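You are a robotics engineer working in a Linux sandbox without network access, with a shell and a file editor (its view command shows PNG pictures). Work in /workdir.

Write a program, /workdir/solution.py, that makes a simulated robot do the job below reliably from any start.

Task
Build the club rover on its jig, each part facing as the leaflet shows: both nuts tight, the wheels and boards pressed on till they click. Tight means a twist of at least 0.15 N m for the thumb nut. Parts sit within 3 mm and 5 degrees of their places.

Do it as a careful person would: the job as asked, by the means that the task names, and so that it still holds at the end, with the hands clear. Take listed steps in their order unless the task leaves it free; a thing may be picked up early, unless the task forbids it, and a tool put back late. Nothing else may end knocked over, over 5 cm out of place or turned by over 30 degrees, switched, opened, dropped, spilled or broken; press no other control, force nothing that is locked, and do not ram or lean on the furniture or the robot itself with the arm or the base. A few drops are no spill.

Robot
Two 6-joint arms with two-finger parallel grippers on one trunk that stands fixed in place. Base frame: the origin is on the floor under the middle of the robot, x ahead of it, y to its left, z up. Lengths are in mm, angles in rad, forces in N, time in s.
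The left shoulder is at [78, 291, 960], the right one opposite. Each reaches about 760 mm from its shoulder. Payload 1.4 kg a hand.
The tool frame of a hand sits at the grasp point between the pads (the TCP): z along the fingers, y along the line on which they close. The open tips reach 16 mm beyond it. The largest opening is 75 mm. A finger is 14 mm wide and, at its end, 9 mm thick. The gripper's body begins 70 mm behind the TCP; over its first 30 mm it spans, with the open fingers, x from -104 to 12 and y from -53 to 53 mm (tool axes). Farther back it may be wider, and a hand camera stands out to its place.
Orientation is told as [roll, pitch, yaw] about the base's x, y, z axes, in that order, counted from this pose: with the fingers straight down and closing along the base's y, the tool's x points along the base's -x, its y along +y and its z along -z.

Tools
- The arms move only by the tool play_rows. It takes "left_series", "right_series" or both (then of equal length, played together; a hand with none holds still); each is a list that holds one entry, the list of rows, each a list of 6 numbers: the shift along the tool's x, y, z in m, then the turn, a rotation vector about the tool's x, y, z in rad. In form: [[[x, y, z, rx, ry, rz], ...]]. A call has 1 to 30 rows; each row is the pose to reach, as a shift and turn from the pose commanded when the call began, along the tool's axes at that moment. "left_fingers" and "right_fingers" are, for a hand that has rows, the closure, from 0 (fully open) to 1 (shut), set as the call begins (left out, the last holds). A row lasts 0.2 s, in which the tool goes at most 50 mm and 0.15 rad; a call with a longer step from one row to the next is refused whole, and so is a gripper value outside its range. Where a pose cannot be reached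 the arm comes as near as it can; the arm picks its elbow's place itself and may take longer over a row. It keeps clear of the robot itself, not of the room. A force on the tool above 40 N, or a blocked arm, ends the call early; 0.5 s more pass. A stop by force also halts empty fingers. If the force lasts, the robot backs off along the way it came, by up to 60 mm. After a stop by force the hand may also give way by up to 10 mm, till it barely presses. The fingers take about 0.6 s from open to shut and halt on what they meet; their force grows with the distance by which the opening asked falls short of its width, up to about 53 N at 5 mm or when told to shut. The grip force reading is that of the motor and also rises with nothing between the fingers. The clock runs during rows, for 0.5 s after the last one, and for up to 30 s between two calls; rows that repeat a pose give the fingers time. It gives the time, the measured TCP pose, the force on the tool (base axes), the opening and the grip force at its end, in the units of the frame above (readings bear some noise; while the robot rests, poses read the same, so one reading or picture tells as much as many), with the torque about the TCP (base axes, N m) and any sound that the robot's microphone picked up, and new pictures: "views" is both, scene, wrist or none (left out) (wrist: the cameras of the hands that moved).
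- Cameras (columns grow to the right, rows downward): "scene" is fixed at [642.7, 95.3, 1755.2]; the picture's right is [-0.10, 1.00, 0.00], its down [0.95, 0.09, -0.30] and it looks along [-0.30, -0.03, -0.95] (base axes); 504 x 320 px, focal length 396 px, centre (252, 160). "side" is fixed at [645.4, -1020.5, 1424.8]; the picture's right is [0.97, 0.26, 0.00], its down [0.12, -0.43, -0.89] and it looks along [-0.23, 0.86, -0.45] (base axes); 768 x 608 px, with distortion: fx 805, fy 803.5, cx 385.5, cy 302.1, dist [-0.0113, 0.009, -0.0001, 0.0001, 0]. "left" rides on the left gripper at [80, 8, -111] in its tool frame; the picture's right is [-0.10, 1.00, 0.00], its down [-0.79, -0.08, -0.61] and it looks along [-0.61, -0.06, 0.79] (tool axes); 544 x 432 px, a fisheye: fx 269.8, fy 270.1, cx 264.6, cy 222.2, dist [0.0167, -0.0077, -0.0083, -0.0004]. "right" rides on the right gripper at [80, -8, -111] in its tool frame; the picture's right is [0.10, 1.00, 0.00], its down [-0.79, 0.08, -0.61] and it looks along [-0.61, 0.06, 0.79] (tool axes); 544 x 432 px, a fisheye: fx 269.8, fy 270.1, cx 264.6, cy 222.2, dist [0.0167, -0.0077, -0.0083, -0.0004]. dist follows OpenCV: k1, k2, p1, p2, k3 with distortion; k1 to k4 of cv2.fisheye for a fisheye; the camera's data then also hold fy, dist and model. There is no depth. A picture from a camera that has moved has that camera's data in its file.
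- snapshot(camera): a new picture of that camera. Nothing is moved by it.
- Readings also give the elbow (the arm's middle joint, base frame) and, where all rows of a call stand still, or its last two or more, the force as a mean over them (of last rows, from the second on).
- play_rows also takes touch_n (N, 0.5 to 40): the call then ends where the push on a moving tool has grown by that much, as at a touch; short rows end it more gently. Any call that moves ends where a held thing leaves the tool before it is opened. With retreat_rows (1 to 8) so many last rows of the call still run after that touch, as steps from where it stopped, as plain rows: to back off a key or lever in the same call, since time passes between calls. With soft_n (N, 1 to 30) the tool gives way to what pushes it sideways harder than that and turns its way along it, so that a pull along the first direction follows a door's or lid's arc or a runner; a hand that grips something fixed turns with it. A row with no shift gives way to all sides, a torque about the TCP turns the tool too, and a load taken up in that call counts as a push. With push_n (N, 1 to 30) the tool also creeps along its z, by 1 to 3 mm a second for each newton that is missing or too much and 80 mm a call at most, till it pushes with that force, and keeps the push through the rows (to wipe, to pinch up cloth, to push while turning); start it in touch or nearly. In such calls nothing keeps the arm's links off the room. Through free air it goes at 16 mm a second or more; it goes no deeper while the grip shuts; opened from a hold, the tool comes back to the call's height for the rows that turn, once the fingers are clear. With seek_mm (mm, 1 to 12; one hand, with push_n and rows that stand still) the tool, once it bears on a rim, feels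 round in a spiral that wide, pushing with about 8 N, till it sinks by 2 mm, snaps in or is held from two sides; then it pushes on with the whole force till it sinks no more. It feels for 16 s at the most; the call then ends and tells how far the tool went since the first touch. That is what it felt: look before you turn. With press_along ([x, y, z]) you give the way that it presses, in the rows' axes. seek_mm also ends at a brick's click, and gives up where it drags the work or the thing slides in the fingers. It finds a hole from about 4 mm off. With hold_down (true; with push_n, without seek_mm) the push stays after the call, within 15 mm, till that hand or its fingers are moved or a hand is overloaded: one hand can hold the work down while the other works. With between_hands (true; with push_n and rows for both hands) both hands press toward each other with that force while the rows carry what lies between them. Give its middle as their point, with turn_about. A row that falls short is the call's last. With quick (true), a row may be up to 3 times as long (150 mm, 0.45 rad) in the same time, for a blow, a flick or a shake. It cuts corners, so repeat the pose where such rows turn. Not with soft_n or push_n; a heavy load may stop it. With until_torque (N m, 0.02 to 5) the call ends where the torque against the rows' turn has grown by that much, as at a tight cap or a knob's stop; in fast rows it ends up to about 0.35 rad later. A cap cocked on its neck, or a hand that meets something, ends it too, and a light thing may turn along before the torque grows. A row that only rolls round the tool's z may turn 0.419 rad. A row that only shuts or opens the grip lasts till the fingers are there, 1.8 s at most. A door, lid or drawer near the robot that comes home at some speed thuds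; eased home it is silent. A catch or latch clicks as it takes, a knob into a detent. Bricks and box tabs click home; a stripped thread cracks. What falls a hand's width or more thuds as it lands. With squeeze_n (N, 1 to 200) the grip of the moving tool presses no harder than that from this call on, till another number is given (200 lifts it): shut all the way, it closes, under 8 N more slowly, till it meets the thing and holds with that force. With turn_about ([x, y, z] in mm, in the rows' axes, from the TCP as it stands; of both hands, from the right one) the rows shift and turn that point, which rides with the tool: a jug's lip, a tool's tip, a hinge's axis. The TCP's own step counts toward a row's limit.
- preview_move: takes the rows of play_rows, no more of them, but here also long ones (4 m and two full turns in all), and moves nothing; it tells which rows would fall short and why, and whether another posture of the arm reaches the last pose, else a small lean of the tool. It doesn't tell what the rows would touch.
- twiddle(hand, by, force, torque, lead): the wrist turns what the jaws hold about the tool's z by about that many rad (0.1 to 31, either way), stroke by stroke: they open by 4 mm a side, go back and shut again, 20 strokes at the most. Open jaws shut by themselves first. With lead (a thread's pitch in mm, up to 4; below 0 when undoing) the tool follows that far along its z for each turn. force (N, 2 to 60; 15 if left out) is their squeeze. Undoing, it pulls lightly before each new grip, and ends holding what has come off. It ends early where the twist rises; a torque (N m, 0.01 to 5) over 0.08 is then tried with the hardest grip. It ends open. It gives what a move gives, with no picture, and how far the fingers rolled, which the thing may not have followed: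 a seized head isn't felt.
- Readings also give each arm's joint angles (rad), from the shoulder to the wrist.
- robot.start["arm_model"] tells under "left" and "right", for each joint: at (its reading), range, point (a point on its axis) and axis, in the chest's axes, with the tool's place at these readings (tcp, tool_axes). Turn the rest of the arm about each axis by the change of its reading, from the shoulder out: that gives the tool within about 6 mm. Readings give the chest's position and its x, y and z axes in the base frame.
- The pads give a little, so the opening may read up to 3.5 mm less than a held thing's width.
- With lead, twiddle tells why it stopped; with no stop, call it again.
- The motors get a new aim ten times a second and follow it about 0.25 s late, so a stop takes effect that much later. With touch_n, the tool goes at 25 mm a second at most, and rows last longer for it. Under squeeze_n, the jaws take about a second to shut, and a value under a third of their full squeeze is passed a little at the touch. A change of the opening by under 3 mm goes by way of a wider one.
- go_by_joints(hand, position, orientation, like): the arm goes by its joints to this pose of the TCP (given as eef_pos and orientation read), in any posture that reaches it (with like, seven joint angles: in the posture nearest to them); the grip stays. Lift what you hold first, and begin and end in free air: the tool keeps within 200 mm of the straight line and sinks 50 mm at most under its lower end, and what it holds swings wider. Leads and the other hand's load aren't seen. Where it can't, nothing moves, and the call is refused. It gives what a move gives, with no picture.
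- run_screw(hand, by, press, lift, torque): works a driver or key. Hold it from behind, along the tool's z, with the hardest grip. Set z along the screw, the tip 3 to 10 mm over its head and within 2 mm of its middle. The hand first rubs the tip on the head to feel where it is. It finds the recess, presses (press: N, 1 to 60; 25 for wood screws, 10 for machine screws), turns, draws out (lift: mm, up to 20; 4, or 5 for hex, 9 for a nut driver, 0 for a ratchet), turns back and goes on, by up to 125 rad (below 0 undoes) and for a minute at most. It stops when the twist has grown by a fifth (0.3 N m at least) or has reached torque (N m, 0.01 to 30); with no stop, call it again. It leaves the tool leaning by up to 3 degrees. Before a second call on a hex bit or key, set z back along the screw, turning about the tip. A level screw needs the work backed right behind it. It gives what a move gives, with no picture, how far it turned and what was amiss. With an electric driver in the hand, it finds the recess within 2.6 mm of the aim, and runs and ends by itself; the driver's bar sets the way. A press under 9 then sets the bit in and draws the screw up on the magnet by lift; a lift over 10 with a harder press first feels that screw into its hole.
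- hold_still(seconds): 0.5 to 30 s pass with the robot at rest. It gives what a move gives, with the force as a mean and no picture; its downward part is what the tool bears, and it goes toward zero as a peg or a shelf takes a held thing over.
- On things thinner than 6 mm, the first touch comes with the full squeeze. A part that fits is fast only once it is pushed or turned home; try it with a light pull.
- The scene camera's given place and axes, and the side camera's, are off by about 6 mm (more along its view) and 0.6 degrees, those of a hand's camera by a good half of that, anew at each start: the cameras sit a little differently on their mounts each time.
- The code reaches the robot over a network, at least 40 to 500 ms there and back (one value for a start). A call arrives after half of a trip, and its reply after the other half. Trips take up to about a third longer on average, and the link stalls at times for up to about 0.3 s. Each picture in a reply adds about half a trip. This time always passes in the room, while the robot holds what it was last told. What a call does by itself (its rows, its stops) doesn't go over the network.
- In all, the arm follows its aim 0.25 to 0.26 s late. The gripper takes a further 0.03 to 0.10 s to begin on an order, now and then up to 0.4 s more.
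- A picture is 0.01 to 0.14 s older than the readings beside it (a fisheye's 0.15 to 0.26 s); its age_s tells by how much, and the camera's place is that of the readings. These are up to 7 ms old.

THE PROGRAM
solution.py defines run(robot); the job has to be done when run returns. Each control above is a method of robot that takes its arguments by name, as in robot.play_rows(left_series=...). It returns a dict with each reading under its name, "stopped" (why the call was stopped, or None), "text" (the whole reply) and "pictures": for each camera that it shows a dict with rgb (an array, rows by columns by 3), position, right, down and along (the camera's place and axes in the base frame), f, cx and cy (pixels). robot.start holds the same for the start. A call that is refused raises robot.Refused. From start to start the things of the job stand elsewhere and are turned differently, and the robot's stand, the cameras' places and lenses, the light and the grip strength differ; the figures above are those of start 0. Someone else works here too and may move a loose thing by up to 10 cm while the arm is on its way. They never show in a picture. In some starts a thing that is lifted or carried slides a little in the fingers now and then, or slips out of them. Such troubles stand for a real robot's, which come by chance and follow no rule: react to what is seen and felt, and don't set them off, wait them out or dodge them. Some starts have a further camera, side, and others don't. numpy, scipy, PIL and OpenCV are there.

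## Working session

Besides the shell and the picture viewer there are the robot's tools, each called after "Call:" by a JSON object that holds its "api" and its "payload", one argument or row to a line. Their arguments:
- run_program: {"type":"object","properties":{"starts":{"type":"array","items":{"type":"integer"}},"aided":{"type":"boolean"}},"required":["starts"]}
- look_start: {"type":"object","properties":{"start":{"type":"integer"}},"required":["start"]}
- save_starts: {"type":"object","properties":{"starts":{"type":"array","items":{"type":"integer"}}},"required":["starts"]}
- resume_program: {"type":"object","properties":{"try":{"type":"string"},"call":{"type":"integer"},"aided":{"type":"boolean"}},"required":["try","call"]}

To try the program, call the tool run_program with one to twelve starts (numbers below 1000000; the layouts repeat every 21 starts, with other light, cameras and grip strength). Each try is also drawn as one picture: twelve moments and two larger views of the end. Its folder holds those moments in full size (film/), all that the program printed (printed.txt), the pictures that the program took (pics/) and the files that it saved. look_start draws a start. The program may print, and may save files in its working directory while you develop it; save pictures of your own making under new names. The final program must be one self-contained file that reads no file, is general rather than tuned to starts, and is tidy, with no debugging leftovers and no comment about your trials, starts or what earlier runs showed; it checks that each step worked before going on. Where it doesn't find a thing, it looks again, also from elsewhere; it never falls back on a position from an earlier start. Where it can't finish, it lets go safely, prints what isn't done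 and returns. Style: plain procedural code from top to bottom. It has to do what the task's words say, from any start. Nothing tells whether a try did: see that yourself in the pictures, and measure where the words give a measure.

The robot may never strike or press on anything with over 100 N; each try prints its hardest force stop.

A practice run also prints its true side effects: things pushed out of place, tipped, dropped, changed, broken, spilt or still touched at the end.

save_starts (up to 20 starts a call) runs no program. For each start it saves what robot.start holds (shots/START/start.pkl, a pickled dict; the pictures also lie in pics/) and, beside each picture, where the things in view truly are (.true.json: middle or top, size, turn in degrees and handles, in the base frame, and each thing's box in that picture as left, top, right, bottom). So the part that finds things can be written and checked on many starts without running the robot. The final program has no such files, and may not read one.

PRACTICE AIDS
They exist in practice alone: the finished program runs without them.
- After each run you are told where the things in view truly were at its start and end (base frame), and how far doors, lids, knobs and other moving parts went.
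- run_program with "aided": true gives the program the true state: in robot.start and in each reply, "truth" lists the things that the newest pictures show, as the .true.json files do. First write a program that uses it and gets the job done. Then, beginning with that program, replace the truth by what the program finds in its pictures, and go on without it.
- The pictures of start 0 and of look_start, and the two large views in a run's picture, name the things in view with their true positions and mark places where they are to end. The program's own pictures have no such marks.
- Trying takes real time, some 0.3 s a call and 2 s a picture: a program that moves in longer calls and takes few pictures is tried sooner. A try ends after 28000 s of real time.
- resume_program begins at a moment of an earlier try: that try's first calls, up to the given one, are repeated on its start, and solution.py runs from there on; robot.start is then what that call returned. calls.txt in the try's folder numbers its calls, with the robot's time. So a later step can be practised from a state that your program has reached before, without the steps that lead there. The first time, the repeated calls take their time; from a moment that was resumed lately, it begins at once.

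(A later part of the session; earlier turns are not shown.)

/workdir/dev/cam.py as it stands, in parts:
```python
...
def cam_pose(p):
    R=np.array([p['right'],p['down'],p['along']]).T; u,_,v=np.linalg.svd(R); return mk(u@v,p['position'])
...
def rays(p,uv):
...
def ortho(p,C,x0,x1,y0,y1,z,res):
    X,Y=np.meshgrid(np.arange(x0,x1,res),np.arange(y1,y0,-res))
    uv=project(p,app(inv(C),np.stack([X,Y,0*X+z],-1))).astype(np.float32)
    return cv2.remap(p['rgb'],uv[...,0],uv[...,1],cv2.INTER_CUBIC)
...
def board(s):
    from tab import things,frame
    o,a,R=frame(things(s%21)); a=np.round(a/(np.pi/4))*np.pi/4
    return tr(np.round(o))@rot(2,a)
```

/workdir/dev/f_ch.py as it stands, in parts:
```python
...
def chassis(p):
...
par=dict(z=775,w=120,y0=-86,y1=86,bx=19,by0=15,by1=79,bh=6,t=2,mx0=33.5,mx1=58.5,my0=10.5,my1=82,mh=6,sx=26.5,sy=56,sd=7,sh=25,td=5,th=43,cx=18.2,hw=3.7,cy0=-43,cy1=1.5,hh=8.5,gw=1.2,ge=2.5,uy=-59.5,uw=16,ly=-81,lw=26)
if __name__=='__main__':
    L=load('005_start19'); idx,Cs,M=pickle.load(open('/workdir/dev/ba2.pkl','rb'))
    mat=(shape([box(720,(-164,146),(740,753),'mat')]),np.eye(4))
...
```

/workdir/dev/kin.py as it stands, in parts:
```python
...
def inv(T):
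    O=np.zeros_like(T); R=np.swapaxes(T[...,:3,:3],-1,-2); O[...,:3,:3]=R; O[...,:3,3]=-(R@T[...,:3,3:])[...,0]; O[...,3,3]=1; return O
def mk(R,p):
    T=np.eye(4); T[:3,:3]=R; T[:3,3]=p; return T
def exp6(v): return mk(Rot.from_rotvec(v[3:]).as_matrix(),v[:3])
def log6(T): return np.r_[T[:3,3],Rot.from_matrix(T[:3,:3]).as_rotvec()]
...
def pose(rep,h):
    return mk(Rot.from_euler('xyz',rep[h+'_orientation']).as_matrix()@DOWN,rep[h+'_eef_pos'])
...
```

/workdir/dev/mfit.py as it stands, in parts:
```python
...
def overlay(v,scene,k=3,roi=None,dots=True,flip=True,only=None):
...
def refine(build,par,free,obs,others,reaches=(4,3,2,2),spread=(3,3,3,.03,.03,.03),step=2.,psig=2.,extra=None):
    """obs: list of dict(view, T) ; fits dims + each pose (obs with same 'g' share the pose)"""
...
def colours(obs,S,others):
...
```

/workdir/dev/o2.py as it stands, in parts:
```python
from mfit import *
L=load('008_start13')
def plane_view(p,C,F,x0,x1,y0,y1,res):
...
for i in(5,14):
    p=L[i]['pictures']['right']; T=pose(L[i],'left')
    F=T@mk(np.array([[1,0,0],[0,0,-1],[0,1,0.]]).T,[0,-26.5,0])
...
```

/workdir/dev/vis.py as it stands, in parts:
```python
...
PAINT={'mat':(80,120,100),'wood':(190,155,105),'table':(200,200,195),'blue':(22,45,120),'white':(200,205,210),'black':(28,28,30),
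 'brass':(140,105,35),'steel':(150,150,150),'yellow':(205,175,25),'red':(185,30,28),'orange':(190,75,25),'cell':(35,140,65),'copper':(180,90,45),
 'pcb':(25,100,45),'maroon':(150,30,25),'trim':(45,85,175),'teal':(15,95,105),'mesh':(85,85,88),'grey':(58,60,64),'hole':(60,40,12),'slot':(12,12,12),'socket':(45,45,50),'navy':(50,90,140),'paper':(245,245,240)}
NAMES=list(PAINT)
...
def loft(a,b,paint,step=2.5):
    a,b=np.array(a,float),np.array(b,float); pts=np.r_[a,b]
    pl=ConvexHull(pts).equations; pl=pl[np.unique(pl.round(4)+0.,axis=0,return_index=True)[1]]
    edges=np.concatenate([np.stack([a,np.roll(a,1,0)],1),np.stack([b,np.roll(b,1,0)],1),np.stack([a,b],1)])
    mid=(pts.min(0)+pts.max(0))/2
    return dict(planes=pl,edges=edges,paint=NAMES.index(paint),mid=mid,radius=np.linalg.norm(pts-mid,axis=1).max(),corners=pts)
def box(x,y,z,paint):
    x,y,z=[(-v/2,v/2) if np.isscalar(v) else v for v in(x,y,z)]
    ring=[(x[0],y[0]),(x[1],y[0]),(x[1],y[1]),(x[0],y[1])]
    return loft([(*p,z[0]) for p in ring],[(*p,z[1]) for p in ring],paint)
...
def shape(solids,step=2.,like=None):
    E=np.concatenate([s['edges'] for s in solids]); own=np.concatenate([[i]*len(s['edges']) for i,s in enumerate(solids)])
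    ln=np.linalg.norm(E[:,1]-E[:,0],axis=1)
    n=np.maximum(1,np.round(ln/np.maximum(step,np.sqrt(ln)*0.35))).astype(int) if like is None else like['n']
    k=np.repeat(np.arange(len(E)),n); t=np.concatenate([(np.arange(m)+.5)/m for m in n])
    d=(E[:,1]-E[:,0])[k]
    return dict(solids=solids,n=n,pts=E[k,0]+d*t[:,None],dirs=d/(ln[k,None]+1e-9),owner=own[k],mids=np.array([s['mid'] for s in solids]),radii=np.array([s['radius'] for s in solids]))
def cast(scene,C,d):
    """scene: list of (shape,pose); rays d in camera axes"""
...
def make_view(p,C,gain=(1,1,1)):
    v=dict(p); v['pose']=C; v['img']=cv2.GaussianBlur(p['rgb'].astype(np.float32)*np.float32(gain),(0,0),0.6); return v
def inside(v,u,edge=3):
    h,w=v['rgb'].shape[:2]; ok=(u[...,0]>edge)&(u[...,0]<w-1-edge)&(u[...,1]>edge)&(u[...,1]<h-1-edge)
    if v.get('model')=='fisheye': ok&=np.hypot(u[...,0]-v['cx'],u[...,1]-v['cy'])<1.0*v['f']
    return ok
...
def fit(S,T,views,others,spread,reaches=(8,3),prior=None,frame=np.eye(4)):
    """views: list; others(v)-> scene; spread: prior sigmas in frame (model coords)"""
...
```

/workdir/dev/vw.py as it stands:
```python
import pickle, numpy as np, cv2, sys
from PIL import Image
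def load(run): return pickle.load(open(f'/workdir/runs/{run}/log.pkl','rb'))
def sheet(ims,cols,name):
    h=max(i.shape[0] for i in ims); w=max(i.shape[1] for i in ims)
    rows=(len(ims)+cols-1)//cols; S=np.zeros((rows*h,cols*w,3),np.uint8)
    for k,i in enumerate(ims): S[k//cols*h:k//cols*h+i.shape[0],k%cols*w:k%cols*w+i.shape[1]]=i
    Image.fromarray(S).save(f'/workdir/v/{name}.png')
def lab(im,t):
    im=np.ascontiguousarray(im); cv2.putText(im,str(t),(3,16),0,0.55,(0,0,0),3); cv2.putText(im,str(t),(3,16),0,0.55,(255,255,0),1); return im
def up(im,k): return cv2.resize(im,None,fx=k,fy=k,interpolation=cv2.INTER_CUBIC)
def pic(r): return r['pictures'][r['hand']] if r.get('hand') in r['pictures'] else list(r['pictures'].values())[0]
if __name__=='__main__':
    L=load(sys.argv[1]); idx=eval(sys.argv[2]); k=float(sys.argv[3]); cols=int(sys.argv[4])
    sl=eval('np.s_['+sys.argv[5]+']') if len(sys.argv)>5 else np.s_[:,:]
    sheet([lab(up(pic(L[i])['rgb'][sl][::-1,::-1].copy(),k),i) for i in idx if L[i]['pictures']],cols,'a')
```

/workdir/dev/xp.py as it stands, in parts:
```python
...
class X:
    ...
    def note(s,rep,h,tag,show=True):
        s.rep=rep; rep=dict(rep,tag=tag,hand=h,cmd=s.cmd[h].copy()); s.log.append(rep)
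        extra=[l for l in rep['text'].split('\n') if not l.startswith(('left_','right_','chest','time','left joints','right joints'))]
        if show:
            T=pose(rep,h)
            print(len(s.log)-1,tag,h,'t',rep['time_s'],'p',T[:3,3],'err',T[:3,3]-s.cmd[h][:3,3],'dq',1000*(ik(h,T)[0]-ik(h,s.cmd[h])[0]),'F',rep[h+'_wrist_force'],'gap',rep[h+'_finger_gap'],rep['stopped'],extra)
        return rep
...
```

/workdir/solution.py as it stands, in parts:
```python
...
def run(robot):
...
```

View /workdir/v/a.png

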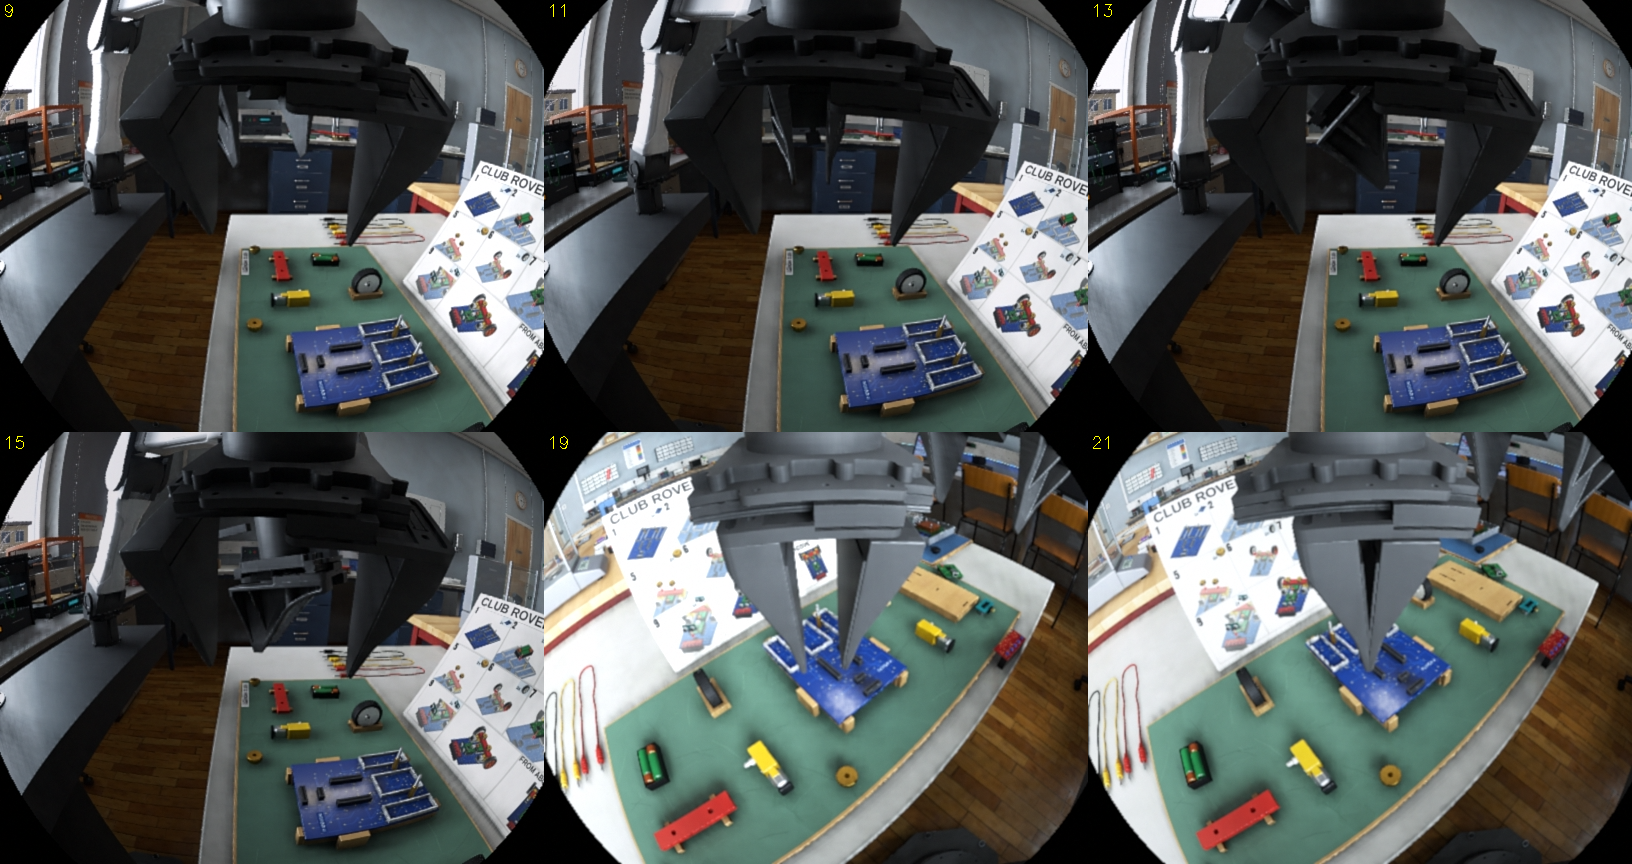

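```bash
cd /workdir; cat > dev/f_w.py <<'E'
from mfit import *
from types import SimpleNamespace as NS
import f_ch
CH=dict(z=774.6,w=120,y0=-86,y1=86,bx=19.0,by0=15.6,by1=79.9,bh=5.5,t=2.37,mx0=34.1,mx1=59.0,my0=10.55,my1=81.9,mh=5.5,sx=27.3,sy=56.15,sd=7.6,sh=22.4,td=4.7,th=40.3,cx=18.16,hw=3.65,cy0=-42.85,cy1=1.2,hh=8.4,gw=1.2,ge=2.45,uy=-59.1,uw=15.9,ly=-80.3,lw=26.05)
def world(p):
    p=NS(**p); z=p.zm
    s=f_ch.chassis(CH)
    s+=[box((-p.X,p.X),(p.Y0,p.Y1),(z-10,z-.02),'wood'),box((-p.X+p.rim,p.X-p.rim),(p.Y0+p.rim,p.Y1-p.rim),(z-1,z),'mat')]
    s+=[box((p.kx-p.kw,p.kx+p.kw),(p.ky0,p.ky1),(z,p.kz),'wood')]
    for x,y,w,l in((p.kx-18.16,p.s1,p.sw,p.sl),(p.kx+18.16,p.s1,p.sw,p.sl),(p.kx,p.s2,p.sl2,p.sw),(p.kx,p.s3,p.sl3,p.sw)): s+=[box((x-w,x+w),(y-l,y+l),(p.kz,p.kz+.02),'slot')]
    for k in(-1,1):
        s+=[box(sorted((k*p.jx0,k*p.jx1)),(p.jy0,p.jy1),(z,p.jz),'wood'),box(sorted((k*p.ex0,k*p.ex1)),(p.ey0,p.ey1),(z,p.ez),'wood'),box(sorted((k*p.fx0,k*p.fx1)),(p.fy0,p.fy1),(z,p.jz),'wood')]
        s+=[box(sorted((k*p.rx0,k*p.rx1)),(-86,86),(z,772.6),'wood')]
        s+=[box((k*p.wx-p.ww,k*p.wx+p.ww),(p.wy-p.wl,p.wy+p.wl),(z,p.wz),'wood')]
        s+=[box((p.ax+k*p.ad-p.aw,p.ax+k*p.ad+p.aw),(p.ay-p.al,p.ay+p.al),(z,p.az),'wood')]
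    s+=[box((p.tx0,p.tx1),(p.ty0,p.ty1),(z,z+.2),'paper')]
    s+=[box((p.nx,p.nx+240),(p.ny,p.ny+420),(z-10,z-.02),'wood'),box((p.nx+p.rim,p.nx+240-p.rim),(p.ny+p.rim,p.ny+420-p.rim),(z-1,z),'navy')]
    s+=[box((-600,620),(p.te,560),(z-40,z-10),'table')]
    return s
W=dict(zm=750,X=360,Y0=-164,Y1=146,rim=4,kx=260,kw=45,ky0=-80,ky1=101,kz=766,s1=61,sw=1.5,sl=20,s2=-9,sl2=5.5,s3=-71,sl3=10.5,jx0=61,jx1=68,jy0=-49,jy1=-15,jz=773,ex0=40,ex1=55,ey0=86.5,ey1=94,ez=771,fx0=42,fx1=55,fy0=-94,fy1=-87,rx0=42,rx1=58,wx=160,ww=14,wy=65,wl=30,wz=760,ax=-260,ad=35,aw=3,ay=-79,al=20,az=758,tx0=-342,tx1=-242,ty0=-159,ty1=-145,nx=365,ny=66,te=-205)
def hand(gap):
    s=[box((-104,12),110,(-111,-70),'grey')]
    for k in(-1,1):
        s.append(loft([(x,k*(gap/2+y),16) for x,y in((-4,-1),(4,-1),(4,5),(-4,5))],[(x,k*(gap/2+y),-72) for x,y in((-50,-1),(16,-1),(16,32),(-50,32))],'grey'))
    return shape(s)
def mount(h):
    k=1 if h=='left' else -1
    R=np.array([[-.0995*k,.995,0],[-.786,-.0786*k,-.613],[-.61,-.061*k,.79]]).T; u,_,v=np.linalg.svd(R); return mk(u@v,[80,8*k,-111])
def gain(v,S):
    U=np.stack(np.meshgrid(np.arange(4,v['rgb'].shape[1],8.),np.arange(4,v['rgb'].shape[0],8.)),-1).reshape(-1,2); U=U[inside(v,U)]
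    p=cast([(S,np.eye(4))]+v.get('occ',[]),v['pose'],rays(v,U))[1]; c=v['rgb'][U[:,1].astype(int),U[:,0].astype(int)][p==NAMES.index('mat')].astype(float)
    c=c[(c[:,1]>1.12*c[:,0])&(c[:,1]>1.02*c[:,2])]
    return np.array(PAINT['mat'])/np.median(c,0) if len(c)>30 else np.ones(3)
def views(run,s,S,which=None):
    L=load(run); B=board(s); out={}; last={}; gap={}
    for i,r in enumerate(L):
        for h in BASE:
            gap[h]=r.get(h+'_finger_gap',gap.get(h))
            if h not in r['pictures'] or (which and i not in which): continue
            p=r['pictures'][h]; C0=inv(B)@cam_pose(p); Hd=hand(gap[h]); best=None
            for C in [C0@last.get(h,np.eye(4))]+([C0@exp6(np.r_[0,0,0,np.array(a)*.04]) for a in((0,0,0),(1,0,0),(-1,0,0),(0,1,0),(0,-1,0),(0,0,1),(0,0,-1))]):
                v=make_view(p,C); v['occ']=[(Hd,C@inv(mount(h)))]; g=gain(v,S); v=dict(make_view(p,C,g),occ=v['occ'],gain=g)
                T,sc,cov,n=fit(S,np.eye(4),[v],lambda v:v['occ'],(6,6,6,.04,.04,.04),(20,10,5,2),frame=C)
                if best is None or sc>best[0]: best=(sc,inv(T)@C,v,n)
                if sc>.4: break
            sc,C,v,n=best; v['pose']=C; v['occ']=[(Hd,C@inv(mount(h)))]; v['score']=sc; v['read']=C0; v['hand']=h; v['gap']=gap[h]
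            if sc>.35: last[h]=inv(C0)@C
            out[i,h]=v; print(i,h[0],round(sc,2),end='; ')
    print(); return out
if __name__=='__main__':
    S=shape(world(W),3); V={}
    for run,s in(('005_start19',19),('006_start2',2),('006_start8',8),('008_start13',13),('007_start11',11)):
        V[run]=views(run,s,S)
    for vs in V.values():
        for v in vs.values(): v.pop('img')
    pickle.dump(V,open('/workdir/dev/V.pkl','wb'))
E
cd dev; export OMP_NUM_THREADS=1 OPENBLAS_NUM_THREADS=1; time python3 f_w.py
```

```text
0 l 0.48; 0 r 0.46; 1 l 0.53; 2 l 0.23; 3 l 0.25; 4 l 0.34; 5 l 0.28; 6 l 0.3; 7 l 0.42; 8 l 0.37; 9 l 0.4; 10 l 0.46; 11 l 0.4; 12 l 0.43; 13 l 0.52; 14 l 0.46; 15 l 0.5; 16 l 0.53; 17 l 0.52; 18 l 0.49; 19 l 0.55; 20 l 0.56; 21 l 0.53; 22 l 0.59; 23 l 0.5; 24 l 0.52; 25 l 0.54; 26 l 0.51; 27 l 0.56; 28 l 0.54; 29 l 0.53; 31 l 0.37; 32 l 0.48; 33 l 0.5; 34 l 0.46; 35 l 0.43; 38 l 0.47; 39 l 0.45; 40 l 0.54; 41 l 0.51; 42 l 0.53; 45 l 0.4; 46 l 0.42; 47 l 0.47; 48 l 0.42; 49 l 0.41; 52 l 0.38; 53 l 0.42; 54 l 0.49; 55 l 0.49; 56 l 0.37; 59 l 0.51; 60 l 0.44; 61 l 0.46; 62 l 0.41; 63 l 0.41; 65 l 0.51; 66 l 0.46; 67 l 0.48; 68 l 0.48; 69 l 0.51; 
0 l 0.44; 0 r 0.47; 4 r 0.56; 5 r 0.51; 6 r 0.48; 7 r 0.44; 8 r 0.5; 9 r 0.53; 12 r 0.54; 13 r 0.56; 16 r 0.5; 17 r 0.41; 18 r 0.49; 19 r 0.42; 20 r 0.49; 21 r 0.43; 
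0 l 0.4; 0 r 0.46; 4 r 0.55; 5 r 0.45; 6 r 0.47; 7 r 0.41; 8 r 0.51; 9 r 0.41; 14 r 0.53; 15 r 0.57; 16 r 0.49; 17 r 0.47; 18 r 0.54; 19 r 0.58; 
0 l 0.44; 0 r 0.45; 4 l 0.49; 5 r 0.36; 7 l 0.46; 8 r 0.36; 9 l 0.46; 10 r 0.39; 11 l 0.48; 12 r 0.39; 13 l 0.48; 14 r 0.37; 15 l 0.44; 16 r 0.39; 18 l 0.45; 19 r 0.4; 
0 l 0.45; 0 r 0.48; 4 r 0.43; 5 r 0.43; 6 r 0.43; 7 r 0.43; 8 l 0.45; 9 r 0.43; 10 l 0.44; 11 r 0.43; 12 l 0.42; 13 r 0.43; 14 l 0.49; 15 r 0.43; 16 l 0.49; 17 l 0.49; 18 l 0.41; 19 l 0.47; 20 l 0.48; 21 l 0.48; 
real	1m0.216s
user	0m59.422s
sys	0m2.014s
```

```bash
cd /workdir; cat > dev/f_w2.py <<'E'
from f_w import *
def getV():
    V=pickle.load(open('/workdir/dev/V.pkl','rb'))
    for vs in V.values():
        for k,v in vs.items(): vs[k]=make_view(v,v['pose'],v['gain'])
    return V
if __name__=='__main__':
    V=getV(); obs=[dict(view=v,T=np.eye(4)) for run,vs in V.items() for k,v in vs.items() if v['score']>.4 and not(run.startswith('007') and k[0]>4) and not(run.startswith('008') and k[1]=='right' and k[0]>5)]
    obs=obs[::1]
    occ=lambda o:[(S,o['T']@T) for S,T in []]+o['view']['occ']
    free=[k for k in W if k not in('X',)]
    par=refine(world,W,free,obs,occ,reaches=(5,3,2),step=3)
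    pickle.dump(par,open('W.pkl','wb'))
    S=shape(world(par),3); colours(obs[::4],S,occ)
    sheet([overlay(obs[k]['view'],[(S,obs[k]['T'])]+occ(obs[k]),1.45) for k in(7,29,-22,-12)],2,'a')
    for vs in V.values():
        for v in vs.values():
            v['pose']=inv(fit(S,np.eye(4),[v],lambda v:v['occ'],(6,6,6,.04,.04,.04),(4,2),frame=v['pose'])[0])@v['pose']; v.pop('img')
    pickle.dump(V,open('V.pkl','wb'))
E
cd dev; export OMP_NUM_THREADS=1 OPENBLAS_NUM_THREADS=1; time python3 f_w2.py
```

```text
rms 0.36 inl 0.48 zm=751.11, Y0=-164.94, Y1=144.88, rim=3.76, kx=260.41, kw=44.50, ky0=-79.60, ky1=99.84, kz=766.48, s1=61.22, sw=1.34, sl=20.65, s2=-9.49, sl2=5.37, s3=-71.75, sl3=10.40, jx0=61.11, jx1=68.63, jy0=-49.77, jy1=-15.41, jz=773.66, ex0=40.55, ex1=55.01, ey0=87.02, ey1=92.26, ez=773.29, fx0=42.58, fx1=54.86, fy0=-93.52, fy1=-88.16, rx0=40.55, rx1=55.36, wx=160.79, ww=14.71, wy=65.46, wl=29.12, wz=761.22, ax=-260.80, ad=35.09, aw=3.68, ay=-79.99, al=19.69, az=758.55, tx0=-346.18, tx1=-245.51, ty0=-159.27, ty1=-144.82, nx=366.24, ny=65.86, te=-204.28
mat 249627 [ 81. 118.  98.] sd [0.12 0.06 0.48]; wood 39567 [154. 139.  91.] sd [0.22 0.32 0.8 ]; table 206495 [194. 207. 196.] sd [0.19 0.17 0.67]; blue 41517 [ 27.  60. 126.] sd [0.4  1.05 0.54]; white 3893 [176. 196. 196.] sd [0.11 0.14 0.59]; brass 423 [84. 77. 47.] sd [0.23 0.85 0.69]; steel 266 [172. 192. 188.] sd [0.11 0.14 1.04]; socket 1799 [47. 54. 60.] sd [0.12 0.3  0.66]; navy 18313 [ 69. 100. 126.] sd [0.33 0.57 0.66]; paper 1355 [204. 215. 205.] sd [0.07 0.1  0.4 ]; slot 246 [33. 37. 37.] sd [0.14 0.1  0.38]; 
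real	0m51.530s
user	0m50.577s
sys	0m0.884s
```

View /workdir/v/a.png

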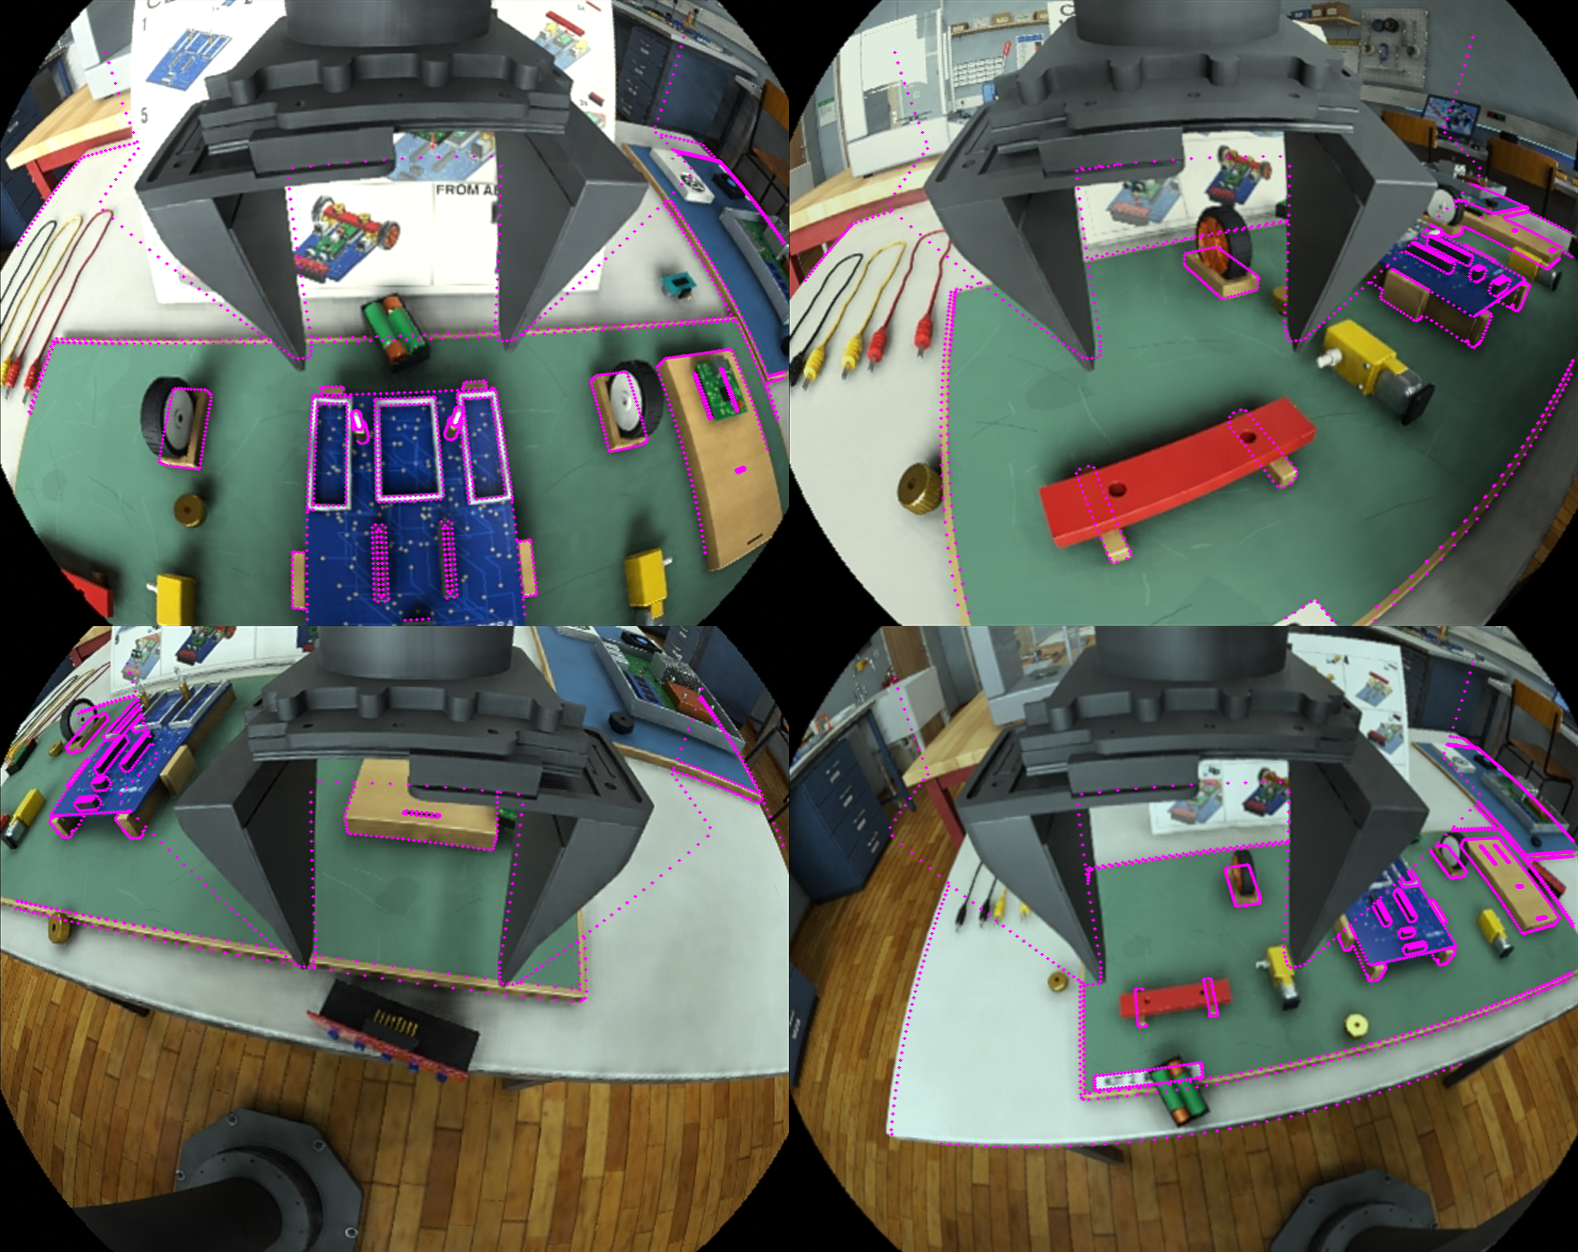

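```bash
cd /workdir; cat > dev/f_k.py <<'E'
from f_w import *
from scipy.optimize import least_squares
np.set_printoptions(precision=2,suppress=True,linewidth=170)
V=pickle.load(open('V.pkl','rb'))
def axes(h,q):
    A,B,C,D,E=fk(h,q,True)
    P=np.array([BASE[h],A[:3,3],B[:3,3],C[:3,3],D[:3,3],D[:3,3]]); Z=np.array([[0,0,1],A[:3,1],B[:3,1],C[:3,1],D[:3,0],D[:3,2]])
    return P,Z,(A,B,C,D,E)
def gravity(h,q):
    P,Z,(A,B,C,D,E)=axes(h,q)
    ms=[(1,1.2,app(A,np.array([0,0,132.]))),(2,1.0,app(B,np.array([122,0,55.]))),(3,.4,app(C,np.array([0,0,55.]))),(4,.35,D[:3,3]),(5,.7,app(E,np.array([-40,0,-100.])))]
    return np.array([sum(np.cross(c-P[j],[0,0,-9.81*m])@Z[j]/1000 for k,m,c in ms if k>=j) for j in range(6)])
if __name__=='__main__':
  for run,s,h in(('005_start19',19,'left'),('006_start2',2,'right'),('006_start8',8,'right')):
    L=load(run); B=board(s); rows=[]
    for (i,hh),v in V[run].items():
        if hh==h and v['score']>.42 and i>0:
            q=ik(h,pose(L[i],h))[0]; qp=ik(h,pose(L[i-1],h))[0]
            rows.append((i,q,gravity(h,q),B@tr(0,0,-1.1)@v['pose'],np.sign(q-qp),inv(pose(L[i],h))@cam_pose(v)))
    M=rows[0][5]
    for mode in range(4):
        def f(x):
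            out=[]
            for i,q,g,C,sg,_ in rows:
                dq=x[:6]/1000+(mode>0)*x[18:24]*g/1000+(mode>1)*x[24:30]*np.tanh(g/.1)/1000+(mode>2)*x[30:36]*sg/1000
                T=exp6(x[6:12]*[1,1,1,.001,.001,.001])@fk(h,q+dq)@M@exp6(x[12:18]*[1,1,1,.001,.001,.001])
                e=log6(inv(T)@C); out.append(np.r_[e[:3],e[3:]*200])
            return np.r_[np.ravel(out),x[:6]/100,x[6:12]/[2,2,2,3,3,3],x[12:18]/[6,6,6,10,10,10],x[18:]/50]
        r=least_squares(f,np.zeros(36),loss='soft_l1'); e=r.fun[:6*len(rows)].reshape(-1,6)
        print(run,len(rows),mode,'rms',np.sqrt((e**2).mean(0)),'med',np.median(abs(e),0))
        if mode in(1,3): print('   dq',r.x[:6],'base',r.x[6:12],'mount',r.x[12:18],'\n   comp',r.x[18:24],'play',r.x[24:30],'dir',r.x[30:])
    print(M.round(4))
E
cd dev; export OMP_NUM_THREADS=1 OPENBLAS_NUM_THREADS=1; time python3 f_k.py
```

```text
005_start19 42 0 rms [19.55 20.59  7.17  1.3   0.76  0.56] med [0.66 0.55 0.53 0.49 0.49 0.33]
005_start19 42 1 rms [19.59 20.58  7.08  1.12  0.73  0.53] med [0.63 0.51 0.39 0.32 0.39 0.27]
   dq [  8.73  24.68  11.34  -1.51  28.71 -37.86] base [ 28.28   2.84   0.15  -1.47 -28.8   -1.23] mount [-0.55  2.89  3.9  -0.01  0.89  0.53] 
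   comp [-0.    0.48 -1.26 10.81 31.08  0.7 ] play [0. 0. 0. 0. 0. 0.] dir [0. 0. 0. 0. 0. 0.]
005_start19 42 2 rms [19.59 20.58  7.05  1.11  0.73  0.53] med [0.6  0.53 0.41 0.37 0.42 0.25]
005_start19 42 3 rms [19.57 20.66  6.97  1.09  0.62  0.53] med [0.4  0.59 0.34 0.4  0.26 0.31]
   dq [  9.01  20.57   7.04  -1.3   28.64 -38.54] base [ 27.36   2.39  -0.03  -1.91 -28.28  -1.24] mount [-0.47  3.33  3.6   0.26  1.17  0.71] 
   comp [ 0.    0.5  -1.19  4.56  3.87  0.48] play [-0.    5.06  1.87  1.65  2.95  4.68] dir [-1.32 -0.7   0.13 -0.45 -1.37 -1.42]
[[  -0.1    -0.79   -0.61   80.4 ]
 [   1.     -0.08   -0.06    8.37]
 [   0.     -0.61    0.79 -111.42]
 [   0.      0.      0.      1.  ]]
006_start2 13 0 rms [0.83 1.37 2.03 0.89 1.07 0.78] med [0.51 0.39 0.68 0.66 0.67 0.52]
006_start2 13 1 rms [0.72 1.26 2.01 0.71 0.93 0.93] med [0.29 0.28 0.67 0.47 0.47 0.59]
   dq [ -5.86 -14.6  -16.42  54.53 -24.91  10.  ] base [10.42 -2.29 -0.29  0.61  4.8   1.2 ] mount [-3.13 -3.76  2.53 -4.73 -0.71  0.81] 
   comp [ 0.    0.35  6.82  6.46 13.01 -0.02] play [0. 0. 0. 0. 0. 0.] dir [0. 0. 0. 0. 0. 0.]
006_start2 13 2 rms [0.71 1.25 2.03 0.7  0.95 0.94] med [0.28 0.28 0.64 0.58 0.49 0.64]
006_start2 13 3 rms [0.61 1.14 1.97 0.81 0.88 0.8 ] med [0.38 0.25 0.53 0.59 0.54 0.35]
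   dq [ -5.02  -7.04 -15.43  51.55 -22.9    9.88] base [11.13 -2.09 -0.27  0.98  4.34  1.22] mount [-2.62 -2.67  2.26 -6.27  1.79  2.63] 
   comp [-0.   -0.16  8.5   0.16  8.65 -0.05] play [ 0.   -1.76 -3.86 -0.69  0.82  0.04] dir [-1.99 -0.68 -2.76 -4.72 -2.07 -0.24]
[[   0.1    -0.79   -0.61   80.63]
 [   1.      0.08    0.06   -9.15]
 [  -0.     -0.61    0.79 -110.72]
 [   0.      0.      0.      1.  ]]
006_start8 10 0 rms [0.38 0.77 0.58 0.74 0.67 0.54] med [0.27 0.69 0.2  0.59 0.13 0.32]
006_start8 10 1 rms [0.37 0.68 0.46 0.46 0.45 0.58] med [0.24 0.52 0.09 0.46 0.25 0.34]
   dq [  3.49 -15.42   6.04 -43.49   7.69   1.73] base [-1.8  -0.   -0.33 -0.24 -9.11 -0.95] mount [-0.25 -1.74 -2.64 -4.98 -0.01  0.15] 
   comp [ 0.    1.43 -0.05 10.85 22.87  0.18] play [0. 0. 0. 0. 0. 0.] dir [0. 0. 0. 0. 0. 0.]
006_start8 10 2 rms [0.37 0.69 0.4  0.35 0.48 0.6 ] med [0.27 0.52 0.2  0.29 0.32 0.3 ]
006_start8 10 3 rms [0.42 0.65 0.38 0.28 0.38 0.35] med [0.31 0.46 0.23 0.21 0.31 0.18]
   dq [  3.77 -11.87  -2.3  -41.22   7.75   0.26] base [-2.04 -0.11 -0.74 -0.26 -8.98 -1.04] mount [-0.1  -1.7  -2.7  -4.77  0.69  0.6 ] 
   comp [ 0.    1.37  1.47 -2.31  2.25  0.14] play [-0.   -2.95 -0.57  4.58  1.69  1.6 ] dir [-0.71  0.13  0.45 -1.25 -1.18 -2.33]
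[[   0.1    -0.79   -0.61   79.59]
 [   1.      0.08    0.06   -9.1 ]
 [  -0.     -0.61    0.79 -110.74]
 [   0.      0.      0.      1.  ]]
real	1m19.066s
user	1m18.496s
sys	0m0.244s
```

```bash
cd /workdir
cat > dev/o2.py <<'E'
from f_w2 import *
V=getV()['008_start13']
def plane_view(p,C,F,x0,x1,y0,y1,res):
    O=ortho(p,inv(F)@C,x0,x1,y0,y1,0,res); O=(255*(O/255.)**.55).astype(np.uint8)
    for x in range(x0,x1,10):
        for y in range(y1,y0,-10): cv2.circle(O,(int((x-x0)/res),int((y1-y)/res)),1 if (x%50 or y%50) else 3,(255,0,255) if (x or y) else (0,255,0),-1)
    return O
ims=[]
for i,j in((5,4),(16,15)):
    p=V[i,'right']; T=V[j,'left']['pose']@inv(mount('left'))
    F=T@mk(np.array([[1,0,0],[0,0,-1],[0,1,0.]]).T,[0,-26.5 if i==5 else 0,0])
    ims.append(plane_view(p,p['pose'],F,-120,130,-30,170,.33))
ims+=[lab(up((255*(V[i,'right']['rgb'][::-1,::-1][60:300,130:430]/255.)**.6).astype(np.uint8),2.5),i) for i in(10,12)]
sheet(ims,2,'a')
E
cd dev; python3 o2.py
```

```text
(no output)
```

View /workdir/v/a.png

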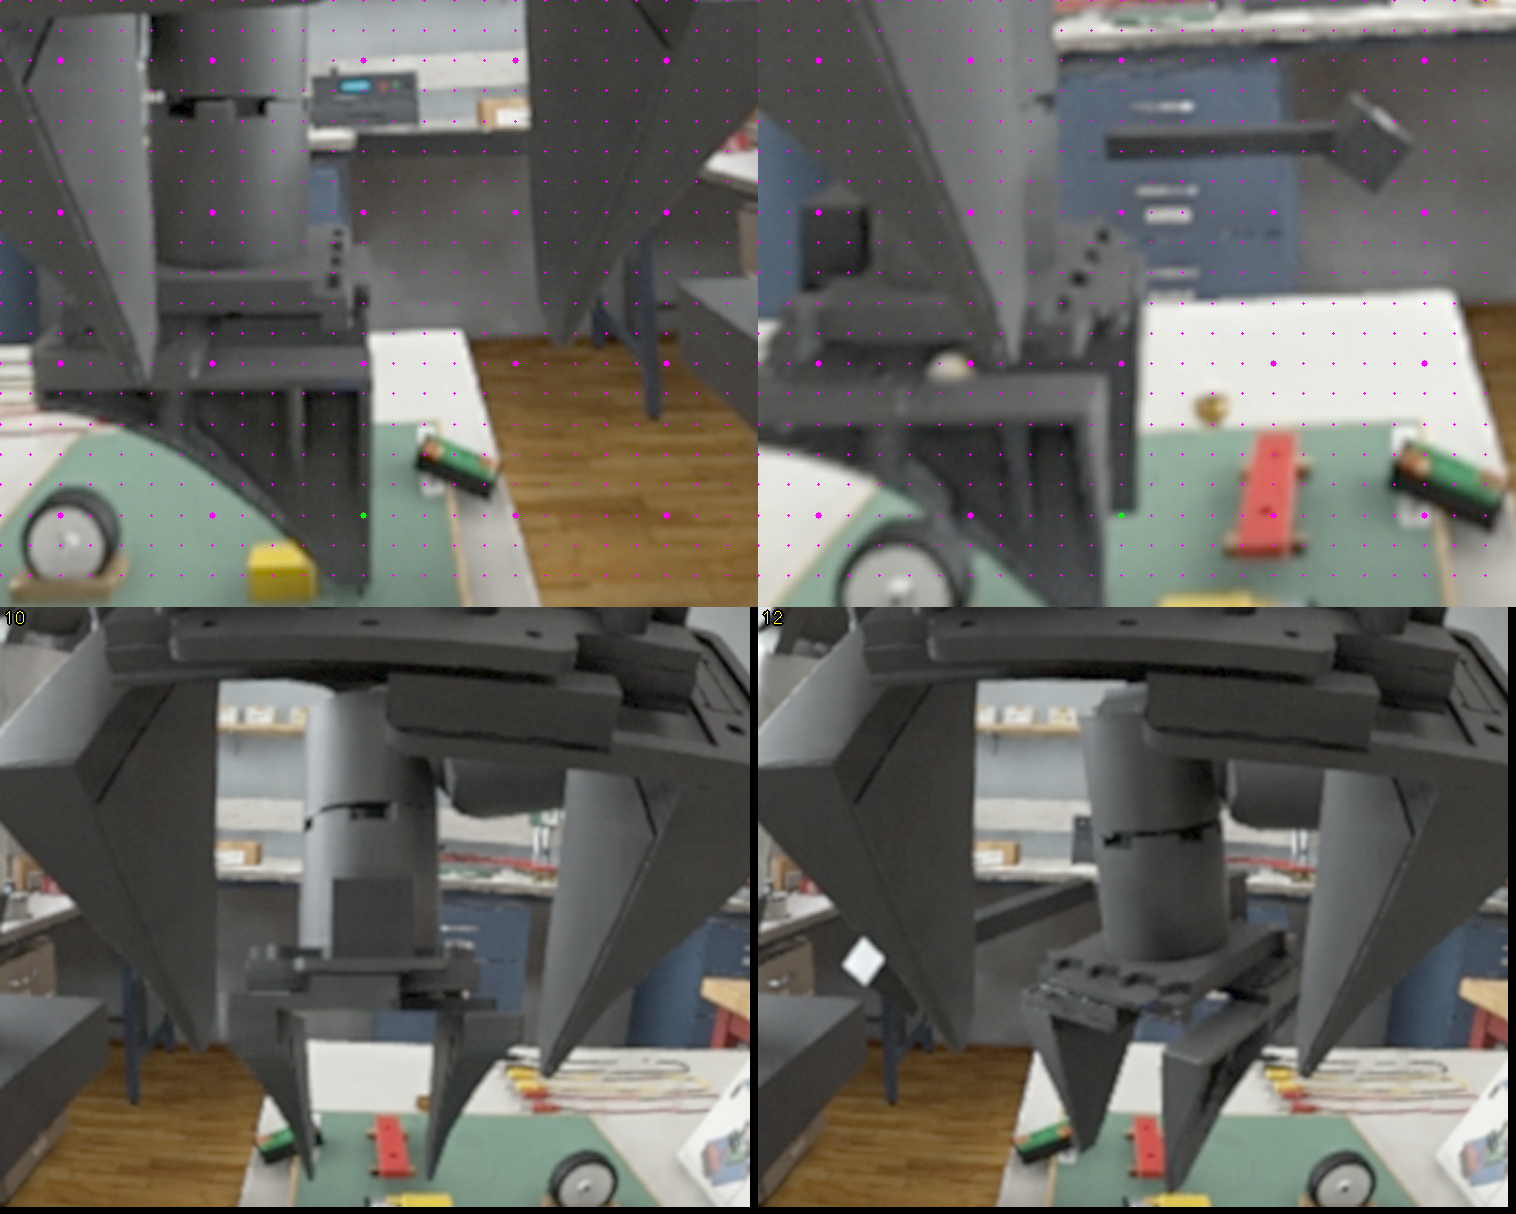

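```bash
cd /workdir; cat > dev/tri.py <<'E'
from f_w2 import *
V=getV()
def show(v,c,r,k):
    x0,y0=c[0]-r,c[1]-r; im=v['rgb'][::-1,::-1]; O=up((255*(im[y0:y0+2*r,x0:x0+2*r]/255.)**.6).astype(np.uint8),k)
    for x in range((x0//10+1)*10,x0+2*r,10):
        for y in range((y0//10+1)*10,y0+2*r,10): cv2.circle(O,(int((x-x0+.5)*k),int((y-y0+.5)*k)),1 if(x%50 or y%50) else 3,(255,0,255),-1)
    return lab(O,f'{x0},{y0}')
if __name__=='__main__':
    v=V['008_start13']
    sheet([show(v[4,'left'],(275,170),105,2.5),show(v[5,'right'],(235,215),70,3.75),show(v[8,'right'],(260,215),70,3.75),show(v[10,'right'],(280,235),70,3.75),show(v[12,'right'],(290,235),70,3.75),show(v[19,'right'],(300,215),70,3.75)],3,'a')
E
cd dev; python3 tri.py
```

```text
(no output)
```

View /workdir/v/a.png

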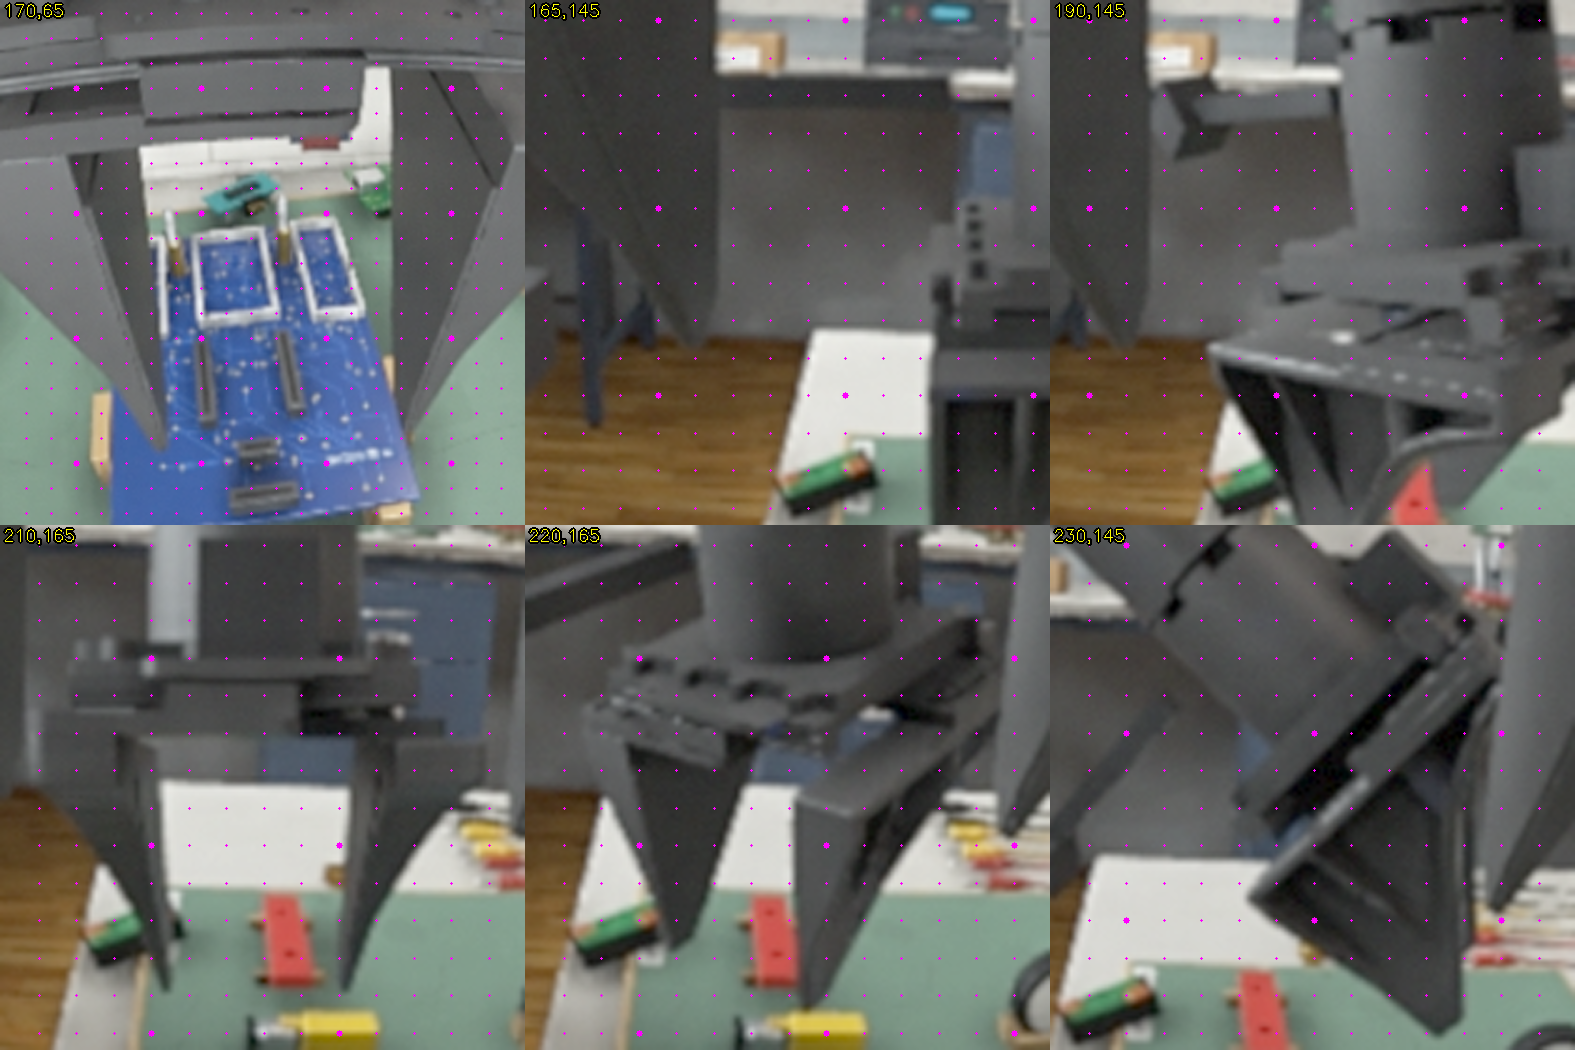

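```bash
cd /workdir; cat > dev/f_g.py <<'E'
from f_w2 import *
np.set_printoptions(precision=2,suppress=True,linewidth=170)
VV=getV(); V=VV['008_start13']
def ray(i,h,j,u):
    v=V[i,h]; C=inv(V[j,'left']['pose']@inv(mount('left')))@v['pose']; return C[:3,3],C[:3,:3]@rays(v,np.array([543-u[0],431-u[1]],float))
def tri(rs):
    A=sum(np.eye(3)-np.outer(d,d) for o,d in rs); b=sum((np.eye(3)-np.outer(d,d))@o for o,d in rs); p=np.linalg.solve(A,b)
    return p,np.array([np.linalg.norm(np.cross(p-o,d)) for o,d in rs])
print(tri([ray(4,'left',4,(235.5,244)),ray(10,'right',9,(302,289)),ray(12,'right',11,(260,277))]))
print(tri([ray(4,'left',4,(332,237.5)),ray(10,'right',9,(254.5,289)),ray(12,'right',11,(294,294)),ray(19,'right',18,(336,281))]))
print('base corner',tri([ray(4,'left',4,(376,123)),ray(10,'right',9,(221,230)),ray(12,'right',11,(305,240)),ray(19,'right',18,(284,245))]))
def grip(p,gap):
    p=NS(**p); s=[]
    for k in(-1,1):
        ring=lambda z,x0,x1,t,t0:[(x,k*(gap/2+p.g+y),z) for x,y in((x0,0),(x1,0),(x1,t),(x0,t0))]
        a,b,c=ring(p.za,p.xa0,p.xa1,p.ta,p.ta),ring(-10,p.xb0,p.xb1,p.tb,p.tb0),ring(p.zc,p.xc0,p.xc1,p.tc,p.tc0)
        s+=[loft(a,b,'grey'),loft(b,c,'grey')]
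    return s
G=dict(g=0,za=21,xa0=-4,xa1=4,ta=2,xb0=-20,xb1=5,tb=11,tb0=3,zc=-42,xc0=-38,xc1=6,tc=28,tc0=4)
body=shape([box((-104,12),130,(-111,-50),'grey')])
obs=[]
for i,j in((5,4),(8,7),(10,9),(12,11),(14,13),(16,15),(19,18)):
    obs.append(dict(view=V[i,'right'],T=V[j,'left']['pose']@inv(mount('left')),g=0,occ=V[i,'right']['occ']))
    obs.append(dict(view=V[j,'left'],T=V[j,'left']['pose']@inv(mount('left')),g=0,occ=[]))
occ=lambda o:o['occ']+[(body,o['T'])]
par=refine(lambda p:grip(p,52.9),G,list(G),obs,occ,reaches=(8,6,4,3,2),spread=(2,2,2,.004,.004,.004),psig=5,step=1.5)
print(log6(inv(V[18,'left']['pose']@inv(mount('left')))@obs[-1]['T']))
S=shape(grip(par,52.9),1.5)
for o in obs: o['view']['gain']=o['view']['gain']*1.6
sheet([overlay(obs[k]['view'],[(S,obs[k]['T'])]+occ(obs[k]),500,'auto',only=[0]) for k in(1,0,2,4,6,12)],3,'a')
E
cd dev; python3 f_g.py
```

```text
(array([-2.12, 26.04, 20.86]), array([2.52, 1.55, 2.18]))
(array([ -0.27, -30.51,  22.07]), array([1.45, 1.45, 1.45, 1.63]))
base corner (array([ -6.11, -54.52, -51.79]), array([12.63, 13.88,  5.88,  6.53]))
rms 0.4 inl 0.43 g=0.50, za=16.83(±0.3), xa0=-5.07(±1.4), xa1=5.61(±1.4), ta=2.76, xb0=-28.18(±1.5), xb1=5.65(±1.4), tb=7.75, tb0=7.54(±0.3), zc=-45.63(±0.4), xc0=-30.03(±1.5), xc1=5.19(±1.4), tc=23.82, tc0=-1.49(±2.3)
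[-4.16 -2.74  4.04  0.01 -0.01  0.02]
```

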